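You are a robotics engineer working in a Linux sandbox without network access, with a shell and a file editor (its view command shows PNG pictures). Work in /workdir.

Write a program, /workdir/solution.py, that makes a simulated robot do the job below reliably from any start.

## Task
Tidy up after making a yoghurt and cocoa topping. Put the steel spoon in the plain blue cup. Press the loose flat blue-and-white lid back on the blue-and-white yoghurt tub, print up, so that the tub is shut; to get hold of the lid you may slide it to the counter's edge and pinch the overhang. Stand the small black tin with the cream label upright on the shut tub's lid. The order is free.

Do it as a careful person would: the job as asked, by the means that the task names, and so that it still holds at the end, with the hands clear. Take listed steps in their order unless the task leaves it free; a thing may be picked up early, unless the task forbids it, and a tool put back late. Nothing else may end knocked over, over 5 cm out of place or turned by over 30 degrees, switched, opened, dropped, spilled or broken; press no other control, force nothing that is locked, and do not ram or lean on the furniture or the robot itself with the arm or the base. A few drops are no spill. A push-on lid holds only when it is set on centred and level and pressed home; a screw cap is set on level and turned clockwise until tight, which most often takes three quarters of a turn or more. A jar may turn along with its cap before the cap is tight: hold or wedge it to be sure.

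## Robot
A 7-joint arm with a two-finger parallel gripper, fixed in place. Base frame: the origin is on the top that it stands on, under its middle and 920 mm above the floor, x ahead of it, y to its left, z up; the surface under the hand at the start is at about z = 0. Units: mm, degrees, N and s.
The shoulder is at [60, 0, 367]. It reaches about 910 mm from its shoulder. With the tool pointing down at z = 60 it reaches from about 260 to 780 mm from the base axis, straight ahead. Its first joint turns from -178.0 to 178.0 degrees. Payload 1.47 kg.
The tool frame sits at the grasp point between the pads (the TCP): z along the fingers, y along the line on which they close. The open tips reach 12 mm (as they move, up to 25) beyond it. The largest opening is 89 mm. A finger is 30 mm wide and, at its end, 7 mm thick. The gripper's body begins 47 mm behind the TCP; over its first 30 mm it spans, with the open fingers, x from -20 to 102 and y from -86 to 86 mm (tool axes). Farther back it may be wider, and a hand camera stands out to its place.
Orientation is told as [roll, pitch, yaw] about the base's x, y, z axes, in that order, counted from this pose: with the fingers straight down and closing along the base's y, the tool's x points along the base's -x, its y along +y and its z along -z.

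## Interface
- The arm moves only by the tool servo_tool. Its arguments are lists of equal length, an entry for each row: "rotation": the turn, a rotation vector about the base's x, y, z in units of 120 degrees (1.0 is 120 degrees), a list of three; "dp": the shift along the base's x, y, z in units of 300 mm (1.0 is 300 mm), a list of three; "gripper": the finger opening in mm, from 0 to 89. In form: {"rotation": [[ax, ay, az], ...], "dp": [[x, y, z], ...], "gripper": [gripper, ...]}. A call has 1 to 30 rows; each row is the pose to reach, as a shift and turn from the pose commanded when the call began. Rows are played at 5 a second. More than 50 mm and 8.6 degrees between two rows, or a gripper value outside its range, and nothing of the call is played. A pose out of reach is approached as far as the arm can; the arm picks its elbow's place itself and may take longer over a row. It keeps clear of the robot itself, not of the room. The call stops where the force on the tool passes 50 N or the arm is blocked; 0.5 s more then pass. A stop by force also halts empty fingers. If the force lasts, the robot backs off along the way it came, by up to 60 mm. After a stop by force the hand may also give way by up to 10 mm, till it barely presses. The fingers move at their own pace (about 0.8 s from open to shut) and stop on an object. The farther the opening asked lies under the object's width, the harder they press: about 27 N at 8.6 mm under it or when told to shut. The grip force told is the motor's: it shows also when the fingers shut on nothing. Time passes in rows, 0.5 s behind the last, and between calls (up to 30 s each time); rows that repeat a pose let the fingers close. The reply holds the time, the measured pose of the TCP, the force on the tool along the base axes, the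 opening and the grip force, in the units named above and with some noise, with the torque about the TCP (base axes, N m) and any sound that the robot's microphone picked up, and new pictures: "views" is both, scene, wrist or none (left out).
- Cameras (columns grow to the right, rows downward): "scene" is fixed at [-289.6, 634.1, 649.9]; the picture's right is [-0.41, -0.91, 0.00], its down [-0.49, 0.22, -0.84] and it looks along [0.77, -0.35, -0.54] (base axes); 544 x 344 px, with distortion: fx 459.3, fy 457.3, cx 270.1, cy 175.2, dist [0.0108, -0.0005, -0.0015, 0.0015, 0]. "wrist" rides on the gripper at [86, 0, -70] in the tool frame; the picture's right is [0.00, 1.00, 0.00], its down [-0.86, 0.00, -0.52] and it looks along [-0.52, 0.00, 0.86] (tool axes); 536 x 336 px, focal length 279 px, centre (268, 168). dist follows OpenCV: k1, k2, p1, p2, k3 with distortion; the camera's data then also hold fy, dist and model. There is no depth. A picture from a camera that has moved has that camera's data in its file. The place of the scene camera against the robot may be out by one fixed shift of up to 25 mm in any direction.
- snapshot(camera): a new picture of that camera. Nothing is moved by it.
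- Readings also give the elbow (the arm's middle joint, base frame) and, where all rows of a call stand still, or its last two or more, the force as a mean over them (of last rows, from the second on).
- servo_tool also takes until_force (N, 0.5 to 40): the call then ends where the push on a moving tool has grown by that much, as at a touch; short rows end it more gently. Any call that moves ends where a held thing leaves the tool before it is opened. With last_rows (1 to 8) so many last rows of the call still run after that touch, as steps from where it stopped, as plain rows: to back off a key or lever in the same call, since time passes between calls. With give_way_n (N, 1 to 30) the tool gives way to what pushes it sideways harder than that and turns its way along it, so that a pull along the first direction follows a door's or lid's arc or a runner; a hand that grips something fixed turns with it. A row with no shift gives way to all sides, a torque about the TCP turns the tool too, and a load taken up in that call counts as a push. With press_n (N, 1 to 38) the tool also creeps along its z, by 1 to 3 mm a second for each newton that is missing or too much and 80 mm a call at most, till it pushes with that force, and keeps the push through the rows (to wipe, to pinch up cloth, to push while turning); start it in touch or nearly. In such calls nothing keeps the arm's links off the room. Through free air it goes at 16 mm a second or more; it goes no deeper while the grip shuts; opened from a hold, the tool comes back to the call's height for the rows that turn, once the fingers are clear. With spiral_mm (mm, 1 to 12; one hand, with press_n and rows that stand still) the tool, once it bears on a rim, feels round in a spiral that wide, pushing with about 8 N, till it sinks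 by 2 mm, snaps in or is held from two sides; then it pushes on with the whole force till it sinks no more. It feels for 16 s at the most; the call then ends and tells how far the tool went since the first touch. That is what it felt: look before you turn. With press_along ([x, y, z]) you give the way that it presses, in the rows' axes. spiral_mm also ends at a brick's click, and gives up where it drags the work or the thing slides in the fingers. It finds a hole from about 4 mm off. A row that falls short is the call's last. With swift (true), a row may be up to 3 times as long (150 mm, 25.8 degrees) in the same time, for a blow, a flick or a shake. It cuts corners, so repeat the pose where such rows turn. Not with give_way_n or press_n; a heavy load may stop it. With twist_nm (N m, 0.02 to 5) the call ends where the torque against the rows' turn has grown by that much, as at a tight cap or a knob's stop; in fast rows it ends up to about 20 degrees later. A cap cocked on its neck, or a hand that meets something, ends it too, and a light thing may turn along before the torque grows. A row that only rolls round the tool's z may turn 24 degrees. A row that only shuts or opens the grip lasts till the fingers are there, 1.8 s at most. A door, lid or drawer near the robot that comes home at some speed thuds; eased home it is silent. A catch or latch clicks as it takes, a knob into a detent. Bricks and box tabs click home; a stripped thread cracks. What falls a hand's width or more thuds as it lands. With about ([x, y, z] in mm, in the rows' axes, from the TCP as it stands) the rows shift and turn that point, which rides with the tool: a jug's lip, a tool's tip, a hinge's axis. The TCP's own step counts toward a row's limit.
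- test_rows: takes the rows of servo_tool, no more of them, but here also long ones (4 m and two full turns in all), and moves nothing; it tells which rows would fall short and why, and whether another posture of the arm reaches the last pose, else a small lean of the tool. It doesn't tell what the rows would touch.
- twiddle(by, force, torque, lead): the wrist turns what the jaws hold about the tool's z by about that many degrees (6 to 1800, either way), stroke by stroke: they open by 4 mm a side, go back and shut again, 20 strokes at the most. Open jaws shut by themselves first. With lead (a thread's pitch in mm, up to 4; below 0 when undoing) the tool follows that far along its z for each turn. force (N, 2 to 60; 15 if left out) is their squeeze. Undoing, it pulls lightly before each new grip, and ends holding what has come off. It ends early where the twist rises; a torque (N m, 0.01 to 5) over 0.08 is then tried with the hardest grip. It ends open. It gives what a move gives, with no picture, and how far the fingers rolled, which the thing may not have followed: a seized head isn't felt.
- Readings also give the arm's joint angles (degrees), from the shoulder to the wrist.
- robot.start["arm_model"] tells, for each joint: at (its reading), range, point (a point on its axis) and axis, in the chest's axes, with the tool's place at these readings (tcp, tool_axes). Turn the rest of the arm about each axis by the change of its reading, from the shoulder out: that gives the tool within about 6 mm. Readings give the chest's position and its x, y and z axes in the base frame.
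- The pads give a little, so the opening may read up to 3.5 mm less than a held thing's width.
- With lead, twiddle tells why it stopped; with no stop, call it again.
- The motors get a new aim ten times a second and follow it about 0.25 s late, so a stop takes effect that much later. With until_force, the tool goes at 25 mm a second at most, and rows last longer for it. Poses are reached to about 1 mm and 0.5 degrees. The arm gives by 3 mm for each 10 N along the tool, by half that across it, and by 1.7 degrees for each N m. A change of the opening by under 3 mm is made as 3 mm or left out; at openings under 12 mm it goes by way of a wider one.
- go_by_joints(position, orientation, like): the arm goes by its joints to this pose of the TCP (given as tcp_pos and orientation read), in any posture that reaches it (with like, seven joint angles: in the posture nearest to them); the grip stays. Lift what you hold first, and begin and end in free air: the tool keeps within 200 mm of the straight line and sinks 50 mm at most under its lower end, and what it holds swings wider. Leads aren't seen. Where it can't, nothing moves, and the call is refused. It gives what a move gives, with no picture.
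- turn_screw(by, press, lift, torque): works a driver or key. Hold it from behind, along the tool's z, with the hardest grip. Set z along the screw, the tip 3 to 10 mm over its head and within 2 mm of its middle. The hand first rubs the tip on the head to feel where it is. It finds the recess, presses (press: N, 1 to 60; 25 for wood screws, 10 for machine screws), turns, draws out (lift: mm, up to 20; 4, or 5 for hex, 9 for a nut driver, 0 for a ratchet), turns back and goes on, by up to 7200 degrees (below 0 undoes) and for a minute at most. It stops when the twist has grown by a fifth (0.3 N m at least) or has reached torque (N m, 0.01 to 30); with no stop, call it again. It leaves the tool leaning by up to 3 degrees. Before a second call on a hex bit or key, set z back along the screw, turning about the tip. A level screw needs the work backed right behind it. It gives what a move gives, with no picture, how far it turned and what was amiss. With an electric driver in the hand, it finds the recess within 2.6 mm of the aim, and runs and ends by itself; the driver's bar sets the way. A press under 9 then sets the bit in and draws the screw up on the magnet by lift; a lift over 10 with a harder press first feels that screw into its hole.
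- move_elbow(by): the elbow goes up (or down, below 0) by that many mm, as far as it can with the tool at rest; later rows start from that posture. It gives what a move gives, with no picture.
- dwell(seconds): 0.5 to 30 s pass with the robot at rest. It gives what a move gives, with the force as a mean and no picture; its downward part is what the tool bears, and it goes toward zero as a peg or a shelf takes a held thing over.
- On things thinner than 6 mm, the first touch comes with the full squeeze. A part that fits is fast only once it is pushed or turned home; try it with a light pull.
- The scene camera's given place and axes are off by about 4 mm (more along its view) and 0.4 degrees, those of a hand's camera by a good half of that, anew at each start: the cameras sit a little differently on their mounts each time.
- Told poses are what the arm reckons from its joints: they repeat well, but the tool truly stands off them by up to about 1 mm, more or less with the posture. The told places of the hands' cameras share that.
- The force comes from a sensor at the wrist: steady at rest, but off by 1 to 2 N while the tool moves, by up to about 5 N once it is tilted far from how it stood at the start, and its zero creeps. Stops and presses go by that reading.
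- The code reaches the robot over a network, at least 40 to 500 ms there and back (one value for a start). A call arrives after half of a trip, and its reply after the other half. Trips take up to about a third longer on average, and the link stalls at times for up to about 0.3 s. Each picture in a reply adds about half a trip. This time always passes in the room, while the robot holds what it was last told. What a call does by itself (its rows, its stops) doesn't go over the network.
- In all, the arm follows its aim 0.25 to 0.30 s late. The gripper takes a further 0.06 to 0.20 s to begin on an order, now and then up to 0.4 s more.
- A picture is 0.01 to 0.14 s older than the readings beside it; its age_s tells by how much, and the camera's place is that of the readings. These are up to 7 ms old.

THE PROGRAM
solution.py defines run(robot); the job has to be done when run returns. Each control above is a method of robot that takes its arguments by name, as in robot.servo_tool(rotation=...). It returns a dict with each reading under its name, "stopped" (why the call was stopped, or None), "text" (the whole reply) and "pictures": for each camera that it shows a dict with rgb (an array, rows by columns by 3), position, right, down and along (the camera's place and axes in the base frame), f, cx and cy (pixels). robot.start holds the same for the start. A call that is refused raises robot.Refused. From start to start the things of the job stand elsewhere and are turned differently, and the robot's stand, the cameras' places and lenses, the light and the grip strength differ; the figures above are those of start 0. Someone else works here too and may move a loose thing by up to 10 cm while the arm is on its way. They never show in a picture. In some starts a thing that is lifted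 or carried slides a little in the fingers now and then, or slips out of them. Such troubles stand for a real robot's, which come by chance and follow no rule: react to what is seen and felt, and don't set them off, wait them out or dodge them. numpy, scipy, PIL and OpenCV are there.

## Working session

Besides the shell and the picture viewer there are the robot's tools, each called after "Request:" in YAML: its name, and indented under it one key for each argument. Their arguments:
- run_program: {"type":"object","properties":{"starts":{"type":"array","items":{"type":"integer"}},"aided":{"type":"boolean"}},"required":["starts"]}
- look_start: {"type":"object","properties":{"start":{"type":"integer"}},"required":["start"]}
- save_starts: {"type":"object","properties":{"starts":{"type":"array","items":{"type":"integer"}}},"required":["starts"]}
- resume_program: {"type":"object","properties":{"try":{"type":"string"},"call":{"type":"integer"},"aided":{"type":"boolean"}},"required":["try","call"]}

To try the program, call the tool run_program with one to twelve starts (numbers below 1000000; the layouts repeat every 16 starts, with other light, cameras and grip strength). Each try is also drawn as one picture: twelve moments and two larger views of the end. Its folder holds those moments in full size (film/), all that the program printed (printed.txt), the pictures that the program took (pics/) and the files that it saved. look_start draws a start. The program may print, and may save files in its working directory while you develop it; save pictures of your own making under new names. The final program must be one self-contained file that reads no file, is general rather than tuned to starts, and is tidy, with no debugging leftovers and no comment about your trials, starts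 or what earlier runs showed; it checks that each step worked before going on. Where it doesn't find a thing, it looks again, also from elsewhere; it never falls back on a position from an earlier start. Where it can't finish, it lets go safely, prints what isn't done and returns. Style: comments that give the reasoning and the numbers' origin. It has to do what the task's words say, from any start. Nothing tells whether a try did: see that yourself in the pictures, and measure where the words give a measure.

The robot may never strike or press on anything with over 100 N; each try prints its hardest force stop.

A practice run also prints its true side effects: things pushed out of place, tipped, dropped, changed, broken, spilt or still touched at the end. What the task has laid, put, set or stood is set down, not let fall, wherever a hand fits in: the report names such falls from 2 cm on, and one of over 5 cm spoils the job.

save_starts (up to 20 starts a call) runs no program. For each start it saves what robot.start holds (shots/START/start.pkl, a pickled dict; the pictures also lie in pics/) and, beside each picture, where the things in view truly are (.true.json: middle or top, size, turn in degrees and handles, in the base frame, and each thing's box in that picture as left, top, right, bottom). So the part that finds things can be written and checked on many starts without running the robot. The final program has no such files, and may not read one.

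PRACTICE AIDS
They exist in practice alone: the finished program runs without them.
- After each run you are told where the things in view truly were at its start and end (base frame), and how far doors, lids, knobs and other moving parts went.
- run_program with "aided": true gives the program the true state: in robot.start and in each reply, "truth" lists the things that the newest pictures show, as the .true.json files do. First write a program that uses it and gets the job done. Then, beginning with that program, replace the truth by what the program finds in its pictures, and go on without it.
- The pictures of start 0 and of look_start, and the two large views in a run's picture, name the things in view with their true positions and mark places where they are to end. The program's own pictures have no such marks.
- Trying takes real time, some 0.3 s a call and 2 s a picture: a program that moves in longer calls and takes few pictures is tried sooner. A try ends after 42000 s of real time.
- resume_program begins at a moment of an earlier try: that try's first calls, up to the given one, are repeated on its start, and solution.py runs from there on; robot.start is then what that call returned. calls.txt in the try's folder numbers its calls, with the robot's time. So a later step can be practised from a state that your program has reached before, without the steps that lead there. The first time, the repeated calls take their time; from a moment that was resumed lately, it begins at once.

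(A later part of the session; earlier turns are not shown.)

```bash
cd /workdir && cat src/3_plan.py src/4_routes.py
```

```text
# ------------------------------------------------------------------------------------ planning

# A stop of a route. `near` names what the fingers and their load are meant to come close to on
# the way there, and `load` gives balls (x, y, z, radius) round the held thing, in the tool frame.
Stop = namedtuple("Stop", "p R opening near load", defaults=(OPEN, (), ()))
Route = namedtuple("Route", "stops price choice", defaults=((),))
Plan = namedtuple("Plan", "cost route first last")    # with the joint angles at its two ends

# Balls round the hand's body, the camera and the wrist, in the tool frame.
BODY = [(0, y, z, r) for y in (-27, 0, 27) for z, r in ((-75, 24), (-105, 28), (-135, 33))]
BODY += [(86, 0, -90, 22), (52, 0, -100, 18), (0, -55, -160, 16)]
BODY += [(0, 0, z, 42) for z in (-170, -205, -240)]


def finger_balls(opening):
    """Balls round the fingers and their knuckles, which stand 86 mm out when open."""
    tip, half = tip_reach(opening), opening / 2
    balls = [(x, half + 5, tip - back, 7) for x in (-8, 8) for back in (7, 20, 33, 46)]
    balls += [(0, half + 15, -45, 14), (0, half + 29, -63, 14), (0, half + 27, -88, 15)]
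    return [(x, side * y, z, r) for x, y, z, r in balls for side in (-1, 1)]


def arm_balls(points, axes):
    """Balls round the last joints' housings and the forearm, with their radii."""
    wrist, elbow = points[:, 5], points[:, 3]
    centres = [points[:, 6], wrist + 30 * axes[:, 5], wrist - 30 * axes[:, 5]]
    centres += [wrist + share * (elbow - wrist) for share in (0.2, 0.4, 0.6, 0.8, 1.0)]
    return np.stack(centres, 1), np.array([44, 46, 46, 52, 62, 70, 70, 70.0])


def outside(sideways, above):
    """Distance from a solid, given those from its side and its top; below zero inside it."""
    return np.hypot(np.maximum(sideways, 0), np.maximum(above, 0)) + np.minimum(np.maximum(sideways, above), 0)


class Room:
    """What is known to stand about: the job's things, the counter and other clutter."""

    def __init__(self):
        self.things = {}     # name -> upright cylinders (centre, radius, top)
        self.edge = None
        self.clutter = None

    def gaps(self, X):
        """Distance of the points X from each solid, by name."""
        x, y, z = np.moveaxis(X, -1, 0)
        gaps = {name: np.min([outside(np.hypot(x - c[0], y - c[1]) - r, z - top) for c, r, top in parts], 0)
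                for name, parts in self.things.items()}
        # The robot's own stand, a plate 100 mm high, and its column up to the shoulder.
        gaps["stand"] = np.minimum(outside(np.maximum(np.abs(x) - 160, np.abs(y - 35) - 190), z - 100),
                                   outside(np.hypot(x - 60, y) - 110, z - 450))
        gaps["counter"] = z if self.edge is None else outside(self.edge.into_aisle(X), z)
        return gaps

    def risk(self, X, radii, exempt=0, near=()):
        """Terms of the cost of a stack of ball sets; the first `exempt` balls may touch `near`."""
        terms = {}
        for name, gap in self.gaps(X).items():
            gap = (gap - radii)[:, exempt * (name in near):].min(1)
            terms[name] = np.where(gap > 1, 30 * np.exp(-np.maximum(gap, 0) / 10), np.inf)
        if self.clutter is not None:    # it is taken for larger than it is, so it rules no route out
            gap = (self.clutter.gap(X) - radii).min(1)
            terms["clutter"] = 20 * np.exp(-np.maximum(gap, 0) / 10) + 3 * np.maximum(-gap, 0)
        if self.edge is not None:
            # Black things do not show on the black counter. Appliances stand at the back, so
            # the less of the hand is low down there, the better.
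            deep = np.clip((self.edge.inside(X) + radii - 230) / 60, 0, 1)
            low = np.clip((250 - X[..., 2] + radii) / 40, 0, 1)
            terms["unseen"] = (deep * low * radii ** 2).sum(1) / 1500
        return terms


class Planner:
    """Ranks routes by clearance, by ease of reach and by their own price."""

    def __init__(self, kinematics, room):
        self.kin, self.room = kinematics, room

    @staticmethod
    def sample(routes):
        """Poses of all routes side by side, 35 mm and 12 degrees apart at most, each with its stop."""
        legs = [(np.array([s.p for s in stops]), np.array([s.R for s in stops]), stops[0])
                for stops in zip(*(route.stops for route in routes))]
        samples = [legs[0]]
        for a, b in zip(legs, legs[1:]):
            count = int(max(np.linalg.norm(b[0] - a[0], axis=1).max() / 35, angle_between(a[1], b[1]).max() / 12)) + 1
            samples += [(*blend(a, b, (i + 1) / count), b[2]) for i in range(count)]
        return samples

    def hand_risk(self, p, R, stop):
        free = [*stop.load, *finger_balls(stop.opening)]
        balls = np.array(free + BODY, float)
        return self.room.risk(p[:, None] + balls[:, :3] @ R.transpose(0, 2, 1), balls[:, 3], len(free), stop.near)

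    @staticmethod
    def worst(terms_along_the_way):
        return sum(np.max([terms[name] for terms in terms_along_the_way], 0) for name in terms_along_the_way[0])

    def rank(self, routes, q_now, by_joints):
        """The possible routes as plans, best first.

        With by_joints the first stop is reached in any posture; else it is where the arm stands.
        """
        samples = self.sample(routes)
        cost = self.worst([self.hand_risk(*sample) for sample in samples]) + [route.price for route in routes]
        which = np.flatnonzero(np.isfinite(cost))
        if by_joints and len(which):
            which, q = self.postures(which, samples[0], q_now)
        else:
            q = np.tile(q_now, (len(which), 1))
        if not len(which):
            return []
        first, travel = q, np.abs(q - q_now).sum(1) / 4
        terms = []
        for p, R, _ in samples:
            last = q
            q, miss, agility = self.kin.solve(q, p[which], R[which], 5)
            travel = travel + np.abs(q - last).sum(1) / 2
            margin = np.degrees(np.minimum(q - self.kin.limits[:, 0], self.kin.limits[:, 1] - q).min(1))
            terms.append(self.room.risk(*arm_balls(*self.kin.forward(q)[2:])))
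            terms[-1].update(reach=np.where(miss < 2, 0.5 / (agility + 0.01), np.inf), limits=30 * np.exp(-margin / 8))
        total = cost[which] + travel + self.worst(terms)
        return [Plan(total[i], routes[which[i]], first[i], q[i]) for i in np.argsort(total) if np.isfinite(total[i])]

    def postures(self, which, entry, q_now):
        """The distinct elbow-up postures in which the arm reaches the routes' first stops."""
        guesses = self.kin.guesses(entry[0][which])
        which = np.repeat(which, guesses.shape[1])
        q, miss, _ = self.kin.solve(guesses.reshape(-1, 7), entry[0][which], entry[1][which], 26, raise_elbow=20)
        good = (miss < 2) & (np.abs(q[:, 2]) < 0.5)
        which, q = which[good], q[good]
        distinct = np.unique(np.column_stack([which, np.round(q / 0.3)]), axis=0, return_index=True)[1]
        return which[distinct], q[distinct]


def view_routes(target, height, shoulder):
    """Poses from which the wrist camera, at this height, looks at the target: best straight down."""
    away = azimuth(target - shoulder)
    routes = []
    for slant in (0, 8, 16, 24, 32, 40):
        camera = at(target - heading(away) * np.tan(np.radians(slant)) * (height - target[2]), height)
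        tip = Rotation.from_rotvec(heading(away - 90) * np.radians(slant)).as_matrix()
        for yaw in range(-150, 181, 30):
            R = tip @ leaning(away + yaw, CAMERA_LEAN)
            routes.append(Route([Stop(camera - R @ CAMERA_AT, R)], slant / 2 + abs(yaw) / 60))
    return routes


# -------------------------------------------------------------------------------------- routes

OVERHANG_AT = 21.0    # the lid's middle this far inside the edge: it lies safe and juts out by 28
PINCH_DEPTH = 11.0    # a finger is only 7 mm thick for its first 13 mm, and that must clear the rim
LID_DIP = 8.0         # far side down, so that it reaches the rim before the lower finger does
TIN_GRIP = np.array([8.0, 57.0])    # TCP short of the tin's axis, and its height: pads under the cap
SPOON_GRIP = 103.0    # from the bowl's middle: the fingers stay over the cup's rim
SPOON_OPENING = 30.0


def shapes(name, sighting):
    """A thing as upright cylinders."""
    p = sighting.p
    if name == "spoon":
        handle = [(p + along * sighting.way, 7.0, SPOON_H) for along in np.arange(25, SPOON_L - BOWL_R, 10.5)]
        return [(p, BOWL_R, SPOON_H)] + handle
    if name == "tin":
        return [(p, CAP_R, p[2] - KNOB_H + CAP_H), (p, KNOB_R, p[2])]
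    return [(p, {"lid": LID_R, "tub": TUB_R, "cup": CUP_R}[name], p[2])]


def lid_balls(centre):
    """The pinched lid, which lies square to the tool's y."""
    return [(centre[0] + 41 * c, 0, centre[2] + 41 * s, 9) for c, s, _ in AROUND[::2]]


def push_stops(lid, az, length):
    """Two finger tips behind the lid push it like a V, which keeps it from running off sideways."""
    way, R, opening = heading(az), leaning(az, 0), 70.0
    # The lid's edge bears on the pads' front corners, 35 mm to each side.
    behind = FINGER_W / 2 + np.sqrt(LID_R ** 2 - (opening / 2) ** 2)
    low, goal = tip_reach(opening) + 3, lid + length * way
    load = [(behind + 41 * c, 41 * s, low - 5, 9) for c, s, _ in AROUND[::2]]
    places = [(lid - 20 * way, TRAVEL_Z), (lid - 20 * way, 135), (lid - (behind + 10) * way, low + 25),
              (lid - (behind + 10) * way, low), (goal - behind * way, low), (goal - (behind + 6) * way, low),
              (goal - (behind + 6) * way, low + 25), (goal - 20 * way, 135), (goal - 20 * way, TRAVEL_Z)]
    return [Stop(at(p, z), R, opening, ("lid", "counter"), load * (i == 4)) for i, (p, z) in enumerate(places)]


def pinch_stops(lid, az, side, inwards):
    """Down in the aisle, on to the overhang, and soon back over the counter in case the lid slips."""
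    way, R = heading(az), lying(az, side)
    held = np.array([0, 0, LID_R - PINCH_DEPTH + tip_reach(LID_H)])
    grip = lid - held[2] * way
    before = [Stop(at(grip - back * way, z), R, 40.0, ("lid",))
              for back, z in ((40, TRAVEL_Z), (40, 125), (40, LID_H / 2), (0, LID_H / 2))]
    return before + [Stop(at(grip + ahead * way, z), R, LID_H, ("lid", "counter"), lid_balls(held))
                     for ahead, z in ((0, 22), (inwards, 70), (inwards, 215))]


def cover_stops(tub, az, side, held):
    """The lid comes down dipping and a little too far, and is drawn back till its far skirt is
    about to bear on the rim. The lower finger is then drawn out from under the near side."""
    way, level, dipping = heading(az), lying(az, side), lying(az, side, LID_DIP)
    # At this height the far skirt is 2.5 mm under the rim and the lower finger 2 mm over it.
    low = TUB_H - 2.5 + LID_H / 2 + LID_R * np.sin(np.radians(LID_DIP))
    carried = [Stop(at(tub + ahead * way, z) - R @ held, R, LID_H, ("lid", "tub"), lid_balls(held))
               for ahead, z, R in ((-100, 215, level), (0, 185, level), (3.5, low + 20, dipping),
                                   (3.5, low, dipping), (1.0, low, dipping))]
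    free = carried[-1].p + 2.3 * UP     # half of the fingers' opening: the lower one stays where it is
    return carried + [Stop(p, dipping, 14.0, ("lid", "tub"))
                      for p in (free, free - 28 * way, free - 45 * way + 40 * UP, at(free - 60 * way, TRAVEL_Z))]


def press_stops(lid, az, tilt):
    """The lowest edge of the shut finger tips comes down on the lid's middle."""
    R = leaning(az, tilt)
    touch = lid - R @ [-FINGER_W / 2, 0, tip_reach(0)]
    back = heading(az) * tilt
    return [Stop(p, R, 0.0, ("lid", "tub")) for p in (at(touch - 2 * back, TRAVEL_Z), touch + 70 * UP - back, touch + 8 * UP, touch - 8 * UP)]


def tin_balls(tilt):
    """The held tin, in the frame of a tool that leans by this much."""
    return [(*(leaning(0, tilt).T @ [TIN_GRIP[0], 0, z - TIN_GRIP[1]]), CAP_R) for z in (28, 60)]


def tin_stops(tin, az, tilt, carry_z):
    """Takes the tin by its body, from the side and above: the knob would only lift its loose cap."""
    R, opening = leaning(az, tilt), 84.0
    grip = at(tin - TIN_GRIP[0] * heading(az), TIN_GRIP[1])
    before = grip - 80 * R[:, 2]
    approach = [Stop(p, R, opening) for p in (at(before - 40 * heading(az), TRAVEL_Z), before + 20 * UP, grip - 50 * R[:, 2])]
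    lifted = [Stop(p, R, 2 * TIN_R, ("tin", "counter"), tin_balls(tilt)) for p in (grip + 30 * UP, at(grip - 20 * heading(az), carry_z))]
    return approach + [Stop(grip, R, opening, ("tin",))] + lifted


def stack_stops(lid, az, tilt, carry_z):
    """Stops short of the tub, where the camera sees past the held tin, then sets the tin down."""
    R, way = leaning(az, tilt), heading(az)
    down = at(lid - TIN_GRIP[0] * way, lid[2] + TIN_GRIP[1])
    carried = [Stop(p, R, 2 * TIN_R, ("tin", "lid", "tub"), tin_balls(tilt))
               for p in (at(down - 150 * way, carry_z), down + 40 * UP, down + 10 * UP, down)]
    away = down - 85 * R[:, 2]
    return carried + [Stop(p, R, OPEN, ("tin",)) for p in (away, at(away - 20 * way, TRAVEL_Z + 30))]


def spoon_stops(spoon, askew, carry_z):
    """Takes the handle from above, with the camera towards its end: tilting then lowers the bowl."""
    R = leaning(azimuth(spoon.way) + askew, 0)
    grip = at(spoon.p + SPOON_GRIP * spoon.way, tip_reach(SPOON_OPENING) + 1)
    approach = [Stop(p, R, SPOON_OPENING, ("spoon", "counter"))
                for p in (at(grip - 10 * spoon.way, TRAVEL_Z), at(grip - 10 * spoon.way, 170), grip + 25 * UP, grip)]
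    return approach + [Stop(at(grip, carry_z), R, 4.0, ("spoon", "counter"), SPOON_BALLS)]


BOWL_HELD = np.array([-SPOON_GRIP, 0.0, 18.0])      # in the tool frame; it lay on the counter so
SPOON_BALLS = [(*BOWL_HELD, BOWL_R)] + [(x, 0, 22, 7) for x in (-70, -45, -20, 25, 45)]


def dip_stops(cup, az, tilt, carry_z):
    """Lowers the bowl to the cup's floor with the handle almost at the rim, where it will lean."""
    R, way = leaning(az, tilt), heading(az)
    down = at(cup - 5 * way, CUP_FLOOR + BOWL_R) - R @ BOWL_HELD
    carried = [Stop(p, R, 4.0, ("spoon", "cup"), SPOON_BALLS)
               for p in (at(down - 90 * way, carry_z), down + 100 * UP + 5 * way, down + 25 * UP, down)]
    away = down - 45 * R[:, 2]
    return carried + [Stop(p, R, SPOON_OPENING, ("spoon",)) for p in (away, at(away - 30 * way, TRAVEL_Z))]


def routes_for(stops, thing, choices, price=lambda *choice: 0.0):
    return [Route(stops(thing, *choice), price(*choice), choice) for choice in choices]
```

```bash
cd /workdir && cat src/5_job.py dev/trace.py
```

```text
# ----------------------------------------------------------------------------------------- job

SEE = {"lid": see_lid, "tub": see_tub, "cup": see_cup, "tin": see_tin, "spoon": see_spoon}
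SURE = 0.62     # the things score 0.7 to 1 in a clear view, their look-alikes under 0.6


class Job:
    def __init__(self, robot):
        self.robot, self.arm, self.room = robot, Arm(robot), Room()
        self.kinematics = Kinematics(robot.start)
        self.planner = Planner(self.kinematics, self.room)
        self.known = {}       # name -> its newest sighting
        self.done = set()     # the things that are where they belong
        self.trail = []       # the stops that lead back to free air
        self.taken_at = None  # the stop of the trail at which the held thing was taken

    # ---- getting about

    def enter(self, plans, what):
        """Goes to the start of the best plan that the robot can follow, and returns its route."""
        for plan in plans[:10]:
            entry = plan.route.stops[0]
            if self.arm.jump(entry.p, entry.R, plan.first):
                if abs(self.arm.opening - entry.opening) > 1:
                    self.arm.grip(entry.opening)
                if len(plan.route.stops) == 1 or self.arm.can_follow(plan.route.stops[1:]):
                    self.trail = [entry]
                    return plan.route
        raise Trouble(f"there is no clear way to {what}")

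    def plan(self, routes):
        return self.planner.rank(routes, self.arm.q, by_joints=True)

    def plan_on(self, stop, q, routes):
        """Plans for going on from a stop, at which the arm has the joint angles q."""
        return self.planner.rank([r._replace(stops=[stop] + r.stops) for r in routes], q, by_joints=False)

    def plan_fetch(self, picks, places):
        """Ranks the best ways to take a thing by how well it can then be put down."""
        plans = []
        for pick in self.plan(picks)[:30]:
            sequel = self.plan_on(pick.route.stops[-1], pick.last, places(*pick.route.choice))
            if sequel:
                plans.append(pick._replace(cost=pick.cost + sequel[0].cost))
            if len(plans) == 6:
                break
        return sorted(plans, key=lambda plan: plan.cost)

    def visit(self, *stops, step=30.0):
        for stop in stops:
            self.arm.move(stop.p, stop.R, step)
            self.trail.append(stop)

    def creep(self, stop, step=3.0):
        """The last stretch to a thing, on which the hand should meet nothing."""
        if self.arm.feel(stop.p, 6.0, step):
            raise Trouble("the hand met something on its way")
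        self.trail.append(stop)

    def take(self, name, least, most):
        self.taken_at = self.trail[-1]
        self.arm.grip(0.0)
        if not least <= self.arm.width <= most:
            raise Trouble(f"the fingers did not close on the {name}")

    def let_go(self, way_out, step=30.0):
        """Opens the fingers and leaves by these stops."""
        self.taken_at, self.trail = None, way_out[::-1]
        self.arm.grip(way_out[0].opening)
        self.leave(step)

    def leave(self, step=30.0):
        """Goes back along the trail. What is still held is put back where it was taken."""
        while self.trail:
            stop = self.trail.pop()
            if stop is self.taken_at:
                self.arm.feel(stop.p, 4.0)
                self.arm.grip(stop.opening)
                self.taken_at = None
            else:
                self.arm.move(stop.p, stop.R, step)
                step = 30.0

    def recover(self):
        """Gets the hand empty and into free air after any trouble."""
        if self.taken_at is not None and self.arm.width < 1.5:     # it has slipped out
            self.taken_at = None
            self.trail = [self.arm_stop()._replace(p=at(self.arm.p, max(self.arm.p[2], TRAVEL_Z)))] \
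                if self.arm.p[2] > 160 else self.trail
        for _ in range(len(self.trail) + 1):
            try:
                return self.leave()
            except Trouble:
                continue

    def arm_stop(self):
        return Stop(self.arm.p, self.arm.R, self.arm.width)

    # ---- looking

    def remember(self, name, sighting):
        self.known[name] = sighting
        self.room.things[name] = shapes(name, sighting)
        return sighting

    def view(self, target, height=TRAVEL_Z + 110):
        """A picture from over the target, or from as near to that as the arm reaches."""
        self.enter(self.plan(view_routes(target, height, self.kinematics.shoulder)), "a place to look from")
        self.trail = []
        return self.arm.picture()

    def on_counter(self, sightings):
        return (s for s in sightings if self.room.edge is None or -25 < self.room.edge.inside(s.p) < 650)

    def take_stock(self, pictures, names):
        """Notes where these things show best; views from straight above count most."""
        for name in names:
            seen = [s._replace(score=s.score - picture.slant(s.p) / 400)
                    for picture in pictures for s in self.on_counter(SEE[name](picture)) if s.score >= SURE]
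            if seen:
                self.remember(name, best(seen, 0))
        if self.room.clutter is not None:
            for picture in pictures:
                self.room.clutter.carve(picture, [part for parts in self.room.things.values() for part in parts])

    def loose(self):
        return [name for name in SEE if name not in self.done and not (name == "tub" and "lid" in self.done)]

    def survey(self, offset=0.0):
        """Pictures of the counter from its edge to its back, 600 mm to each side of the lid's place."""
        edge, pictures = self.room.edge, []
        for along, inside in ((260, 130), (260, 400), (0, 400), (-260, 400), (-260, 130), (0, 170)):
            try:
                pictures.append(self.view(edge.point + (along + offset) * edge.along + (inside - abs(offset) / 2) * edge.inward, 500))
            except Trouble:
                continue    # that place is under the robot or far out of its reach
        return pictures

    def first_sight_of_lid(self):
        """The lid from above. The fixed camera gives hints; failing that, the arm looks round."""
        pictures = [self.arm.picture(), self.arm.picture("scene")]
        hints = sorted((peak for picture in pictures for peak in best_places(picture, lid_look, LID_H)), key=lambda peak: -peak[0])
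        ahead = azimuth(self.arm.p - self.kinematics.shoulder)
        around = [at(self.kinematics.shoulder + 480 * heading(ahead + turn), LID_H) for turn in (0, 35, -35, 70, -70)]
        for place, height in [(hint, TRAVEL_Z + 110) for _, hint in hints[:3]] + [(place, 600) for place in around]:
            try:
                picture = self.view(place, height)
                lid = best(see_lid(picture), SURE)
                if lid and picture.slant(lid.p) > 10:
                    picture = self.view(lid.p)
                    lid = best(see_lid(picture), SURE)
            except Trouble:
                continue
            if lid:
                return self.remember("lid", lid), picture
        raise Trouble("the lid is nowhere to be seen")

    def calibrate(self):
        """Sights the lid's label from two sides and two heights, to learn how the camera sits."""
        lid, pictures, labels = self.known["lid"].p, [], []
        away = azimuth(lid - self.kinematics.shoulder)

        def stops(_, yaw, low):
            R = leaning(away + yaw, CAMERA_LEAN)
            return [Stop(at(lid + aside * R[:, 1], z) - R @ CAMERA_AT, R)
                    for aside, z in ((-130, TRAVEL_Z + 110), (0, low), (130, TRAVEL_Z + 110))]

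        for side in (1, -1):
            choices = [(side * yaw, low) for yaw in (90, 70, 50, 30) for low in (230, 270, 330)]
            route = self.enter(self.plan(routes_for(stops, None, choices, lambda yaw, low: (low - abs(yaw)) / 10)), "the lid")
            for stop in route.stops:
                self.trail = [route.stops[0]]
                self.arm.move(stop.p, stop.R)
                picture = self.arm.picture()
                label = best(see_lid(picture, near=lid, within=130), 0.8)
                if label:
                    pictures.append(picture)
                    labels.append(self.remember("lid", label).p)
            self.trail = []
        error = camera_error(pictures, labels) if len(labels) >= 4 else None
        if error is None:
            raise Trouble("the sightings of the lid disagree")
        self.arm.camera_error = error
        return pictures

    def get_bearings(self):
        lid, picture = self.first_sight_of_lid()
        self.room.edge = Edge([picture], lid.p)
        pictures = self.survey()
        self.room.edge = Edge(pictures + [picture], lid.p)
        self.take_stock(pictures + [picture], ["tub", "cup", "tin", "spoon"])
        pictures += self.calibrate()
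        self.room.edge = Edge([picture.correct(self.arm.camera_error) for picture in pictures], lid.p)
        self.room.clutter = Clutter(self.room.edge)
        self.take_stock(pictures, [])

    def find(self, name, **how):
        """Where a thing is now, from straight above. Looks round, and further, if it has gone."""
        offsets = [0, 120, -120]
        for _ in range(8):
            if name in self.known:
                aim = self.known[name].p
                picture = self.view(aim, max(TRAVEL_Z + 110, aim[2] + 250))
                seen = best(self.on_counter(SEE[name](picture, **how)), SURE)
                self.take_stock([picture], [other for other in self.loose() if other != name])
                if seen and apart(self.remember(name, seen).p, aim) < 40:
                    return seen
                if seen:
                    continue
                del self.known[name], self.room.things[name]
            if not offsets:
                break
            self.take_stock(self.survey(offsets.pop(0)), self.loose())
        raise Trouble(f"the {name} is nowhere to be seen")

    def glance(self, name, **how):
        """A look from close by at a thing that should be where it was."""
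        before = self.known[name]
        seen = best(SEE[name](self.arm.picture(), near=before.p, within=130, **how))
        if seen is None:
            raise Trouble(f"the {name} is not where it was")
        self.remember(name, seen)
        return seen, apart(seen.p, before.p) > 12 or (seen.way is not None and seen.way @ before.way < 0.98)

    def close_in(self, name, route, stops, **how):
        """Goes down to a route's second stop and lays out the rest anew from what is seen there."""
        self.visit(route.stops[1])
        seen, moved = self.glance(name, **how)
        if moved:
            raise Trouble(f"the {name} has been moved")
        return stops(seen if name == "spoon" else seen.p, *route.choice)[2:]

    def carry_to(self, name, stops, places, **how):
        """Carries what is held to a look at the thing named. Gives the choice of route to go on with."""
        for _ in range(4):
            here = self.trail[-1]._replace(p=self.arm.p, R=self.arm.R)
            routes = [plan.route for plan in self.plan_on(here, self.arm.q, places())[:10]]
            route = next((route for route in routes if self.arm.can_follow(route.stops[1:])), None)
            if route is None:
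                raise Trouble(f"there is no clear way to the {name}")
            self.visit(route.stops[1], step=20.0)
            if not self.glance(name, **how)[1]:
                return route.choice
        raise Trouble(f"the {name} does not stay in its place")

    def azimuths(self, target, spread):
        """Ways to come at a target: round the one from the robot and the one from the counter's edge."""
        middle = azimuth(unit(at(target - self.kinematics.shoulder, 0)) + self.room.edge.inward)
        return middle + np.arange(-spread, spread + 1, 10.0)

    # ---- the lid

    def push_lid(self, lid):
        edge = self.room.edge
        out = azimuth(-edge.inward)

        def price(az, length):
            goal = lid.p + length * heading(az)
            room_to_pinch = edge.into_aisle(goal - 400 * edge.inward)
            return abs(az - out) / 5 + max(200 - room_to_pinch, 0) / 8 + 25 * (edge.inside(goal) > OVERHANG_AT + 1)

        choices = [(out + turn, (edge.inside(lid.p) - OVERHANG_AT) / np.cos(np.radians(turn))) for turn in range(-60, 61, 10)]
        choices += [(out + turn, 70.0) for turn in (-110, -90, 90, 110)]    # aside first, if it is hemmed in
        route = self.enter(self.plan(routes_for(push_stops, lid.p, choices, price)), "push the lid")
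        over, behind, pushed, *way_out = self.close_in("lid", route, push_stops)
        self.visit(over)
        self.creep(behind)
        self.trail = way_out[::-1]
        if self.arm.feel(pushed.p, 8.0, step=5.0):
            self.trail = [route.stops[0], over._replace(p=self.arm.p + 60 * UP)]
            raise Trouble("the lid does not slide")
        self.remember("lid", lid._replace(p=at(pushed.p + pushed.R @ np.mean(route.stops[4].load, 0)[:3], LID_H)))
        self.leave()

    def cover_tub(self, lid):
        inward = azimuth(self.room.edge.inward)
        held = np.array([0, 0, LID_R - PINCH_DEPTH + tip_reach(LID_H)])

        def places(az, side, inwards):
            tub = self.known["tub"].p
            return routes_for(cover_stops, tub, [(way, side, held) for way in self.azimuths(tub, 90)])

        choices = [(inward + turn, side, inwards) for turn in range(-30, 31, 10) for side in (1, -1) for inwards in (50, 0)]
        picks = routes_for(pinch_stops, lid.p, choices, lambda az, side, inwards: abs(az - inward) / 10 + 4 * (not inwards))
        route = self.enter(self.plan_fetch(picks, places), "pinch the lid")
        before, grip, *lifted = self.close_in("lid", route, pinch_stops)
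        self.visit(before)
        self.creep(grip)
        self.take("lid", 6.0, 12.0)
        self.visit(*lifted, step=15.0)
        del self.room.things["lid"]
        az, side, _ = self.carry_to("tub", cover_stops, lambda: places(*route.choice))
        self.visit(cover_stops(self.known["tub"].p, az, side, held)[1], step=20.0)
        tub, moved = self.glance("tub")
        if moved:
            raise Trouble("the tub has been moved")
        over, low, hooked, free, *way_out = cover_stops(tub.p, az, side, held)[2:]
        self.visit(over, step=15.0)
        self.arm.move(low.p, low.R, step=4.0)
        self.arm.move(hooked.p, hooked.R, step=1.0)
        self.arm.opening = free.opening
        self.arm.move(free.p, free.R, step=1.0)
        self.let_go(way_out, step=4.0)
        self.remember("lid", Sighting(1.0, at(tub.p, SHUT_H)))

    def press_lid(self, lid):
        choices = [(az, tilt) for az in self.azimuths(lid.p, 90)[::2] for tilt in (10, 20, 30, 40)]
        route = self.enter(self.plan(routes_for(press_stops, lid.p, choices, lambda az, tilt: tilt / 15)), "press the lid")
        _, high, over, under = route.stops
        self.visit(high, over)
        if not self.arm.feel(under.p, 3.0):
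            raise Trouble("the lid is not on the tub")
        for force in (15, 25, 32, 38):
            self.arm.play([(self.arm.p, self.arm.R)] * 8, press_n=force, press_along=[0, 0, -1], give_way_n=1)
            if "snap" in self.arm.reply.get("heard", ""):
                self.done.add("lid")
                break
        self.arm.move(self.arm.p + 35 * UP)
        self.trail.pop()
        self.leave()

    def shut_tub(self):
        for _ in range(8):
            if "lid" in self.done:
                return
            if self.known.get("lid") and self.known["lid"].p[2] > TUB_H:
                self.press_lid(self.find("lid", z=SHUT_H))
                continue
            lid = self.find("lid")
            if self.room.edge.inside(lid.p) > OVERHANG_AT + 9:
                self.push_lid(lid)
            else:
                self.find("tub")
                self.cover_tub(lid)

    # ---- the tin

    def stand_tin(self):
        if "lid" not in self.done:
            raise Trouble("the tub is not shut")
        tin = self.find("tin")

        def places(az, tilt, carry_z):
            lid = self.known["lid"].p
            return routes_for(stack_stops, lid, [(way, tilt, carry_z) for way in self.azimuths(lid, 90)])

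        choices = [(az, tilt, z) for az in self.azimuths(tin.p, 70) for tilt in (36, 42, 48, 54, 60, 66) for z in (235, 280)]
        picks = routes_for(tin_stops, tin.p, choices, lambda az, tilt, z: abs(tilt - 48) / 6 + z / 50)
        route = self.enter(self.plan_fetch(picks, places), "the tin")
        before, grip, *lifted = self.close_in("tin", route, tin_stops)
        self.visit(before)
        self.creep(grip, step=5.0)
        self.take("tin", 64.0, 72.5)
        self.visit(*lifted, step=15.0)
        del self.room.things["tin"]
        choice = self.carry_to("lid", stack_stops, lambda: places(*route.choice), z=SHUT_H)
        high, over, down, *way_out = stack_stops(self.known["lid"].p, *choice)[1:]
        self.visit(high, over, step=15.0)
        if not self.arm.feel(down.p - 8 * UP, 2.5):
            raise Trouble("the tin did not come down on the lid")
        self.remember("tin", Sighting(1.0, self.known["lid"].p + KNOB_H * UP))
        self.let_go(way_out, step=15.0)
        self.done.add("tin")

    # ---- the spoon

    def stow_spoon(self):
        self.find("cup")
        spoon = self.find("spoon")

        def places(askew, carry_z):
            cup = self.known["cup"].p
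            choices = [(az, tilt, carry_z) for az in self.azimuths(cup, 120)[::2] for tilt in (55, 63)]
            return routes_for(dip_stops, cup, choices, lambda az, tilt, z: tilt / 8)

        choices = [(askew, z) for askew in (0, -6, 6) for z in (260, 330)]
        picks = routes_for(spoon_stops, spoon, choices, lambda askew, z: abs(askew) + z / 50)
        route = self.enter(self.plan_fetch(picks, places), "the spoon")
        over, grip, lifted = self.close_in("spoon", route, spoon_stops)
        self.visit(over)
        # The handle is only 3 mm thick, so the tips first feel for the counter.
        self.arm.feel(grip.p - 3 * UP, 2.5)
        self.visit(grip._replace(p=self.arm.p + 1.2 * UP))
        self.take("spoon", 2.0, 12.0)
        self.visit(lifted, step=20.0)
        del self.room.things["spoon"]
        choice = self.carry_to("cup", dip_stops, lambda: places(*route.choice))
        high, over, down, *way_out = dip_stops(self.known["cup"].p, *choice)[1:]
        self.visit(high, step=20.0)
        if self.arm.feel(over.p, 3.0, step=5.0):
            raise Trouble("the spoon did not go into the cup")
        self.arm.feel(down.p - 8 * UP, 1.5)
        self.let_go(way_out, step=15.0)
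        self.done.add("spoon")


def run(robot):
    job = Job(robot)
    steps = {"lid": job.shut_tub, "tin": job.stand_tin, "spoon": job.stow_spoon}
    for _ in range(4):
        for name, step in steps.items():
            try:
                if job.room.clutter is None:
                    job.get_bearings()
                if name not in job.done:
                    step()
            except Trouble as trouble:
                print(f"{name}: {trouble}")
                job.recover()
    print("done:", sorted(job.done))


# ---- practice overlay
import pickle as _pk, time as _tm, traceback as _tb, warnings as _w
_w.simplefilter('ignore')
_NM={'lid':'lid','tub':'dairy tub','cup':'bean cup','tin':'cocoa tin','spoon':'cupping spoon'}
class _Spy:
    def __init__(s,r): s.r=r; s.start=r.start; s.Refused=r.Refused; s.log=[]; s.f=open('trace.txt','w'); s.T={}; s.last=r.start; s.n=0; s.job=None
    def say(s,*a): print(*a,file=s.f); s.f.flush()
    def __getattr__(s,k):
        def call(**kw):
            import sys
            fr=sys._getframe(1); chain=[]
            while fr and fr.f_code.co_name not in('run','_run0'): chain.append(fr.f_code.co_name); fr=fr.f_back
            tag='<'.join(c for c in chain if c not in('play','picture','<genexpr>','<lambda>'))
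            s.n+=1
            try: r=getattr(s.r,k)(**kw)
            except s.Refused as e: s.say(s.n,tag,k,'REFUSED',str(e)[:150]); raise
            ch=''
            for t in r.get('truth',[]):
                o=s.T.get(t['name']); s.T[t['name']]=t
                if o and 'tilt' in t and (np.abs(np.subtract(o['centre'],t['centre'])).max()>0 or o['tilt']!=t['tilt']): ch+=f" [{t['name']} {np.array(t['centre']).astype(int)} tilt {t['tilt']} yaw {t['yaw']}]"
            if k=='snapshot': s.log.append((f'{s.n} {tag}',kw['camera'],r,s.last,None if s.job is None else s.job.arm.camera_error)); s.say(s.n,tag,'PIC',len(s.log)-1,ch)
            elif k=='test_rows': s.say(s.n,tag,r['text'][:120])
            else:
                s.last=r; ex={a:b for a,b in r.items() if a not in _KN}
                s.say(s.n,tag,'t',r['t'],r['tcp_pos'],'F',r['ft_force'],'w',r['gripper_width'],'q',np.round(r['joint angles']).astype(int),(r['stopped'] or '')[:60],ex or '',ch)
            return r
        return call
_KN=['stopped','text','t','tcp_pos','orientation','ft_force','wrist_torque','gripper_width','finger_force','joint angles','elbow',"joints allow a turn about the tool's z of",'chest position','chest axes','truth','pictures','stops so far','mean force']
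_run0=run; _init0=Job.__init__; _rem0=Job.remember; _ent0=Job.enter; _rec0=Job.recover
def _init(s,r): _init0(s,r); r.job=s
def _rem(s,name,x):
    t=s.robot.T.get(_NM[name]); e=''
    if t:
        p=np.array(t['centre'])+(heading(t['yaw'])*(86-BOWL_R) if name=='spoon' else 0); e=(x.p-p)[:2].round(1)
    s.robot.say('    seen',name,x.p.round(1),'%.2f'%x.score,'err',e); return _rem0(s,name,x)
def _ent(s,plans,what):
    if 'look' not in what: s.robot.say('    plans',what,[(round(p.cost,1),np.round(p.route.choice,0).tolist()) for p in plans[:4]],np.degrees(plans[0].last).round() if plans else '', 'cam',s.arm.camera_error.round(2))
    return _ent0(s,plans,what)
def _rec(s): s.robot.say('    RECOVER',_tb.format_exc().splitlines()[-1]); return _rec0(s)
Job.__init__=_init; Job.remember=_rem; Job.enter=_ent; Job.recover=_rec
def run(robot):
    spy=_Spy(robot)
    try: _run0(spy)
    finally:
        spy.say('cpu',_tm.process_time()); _pk.dump(spy.log,open('log.pkl','wb'))
```

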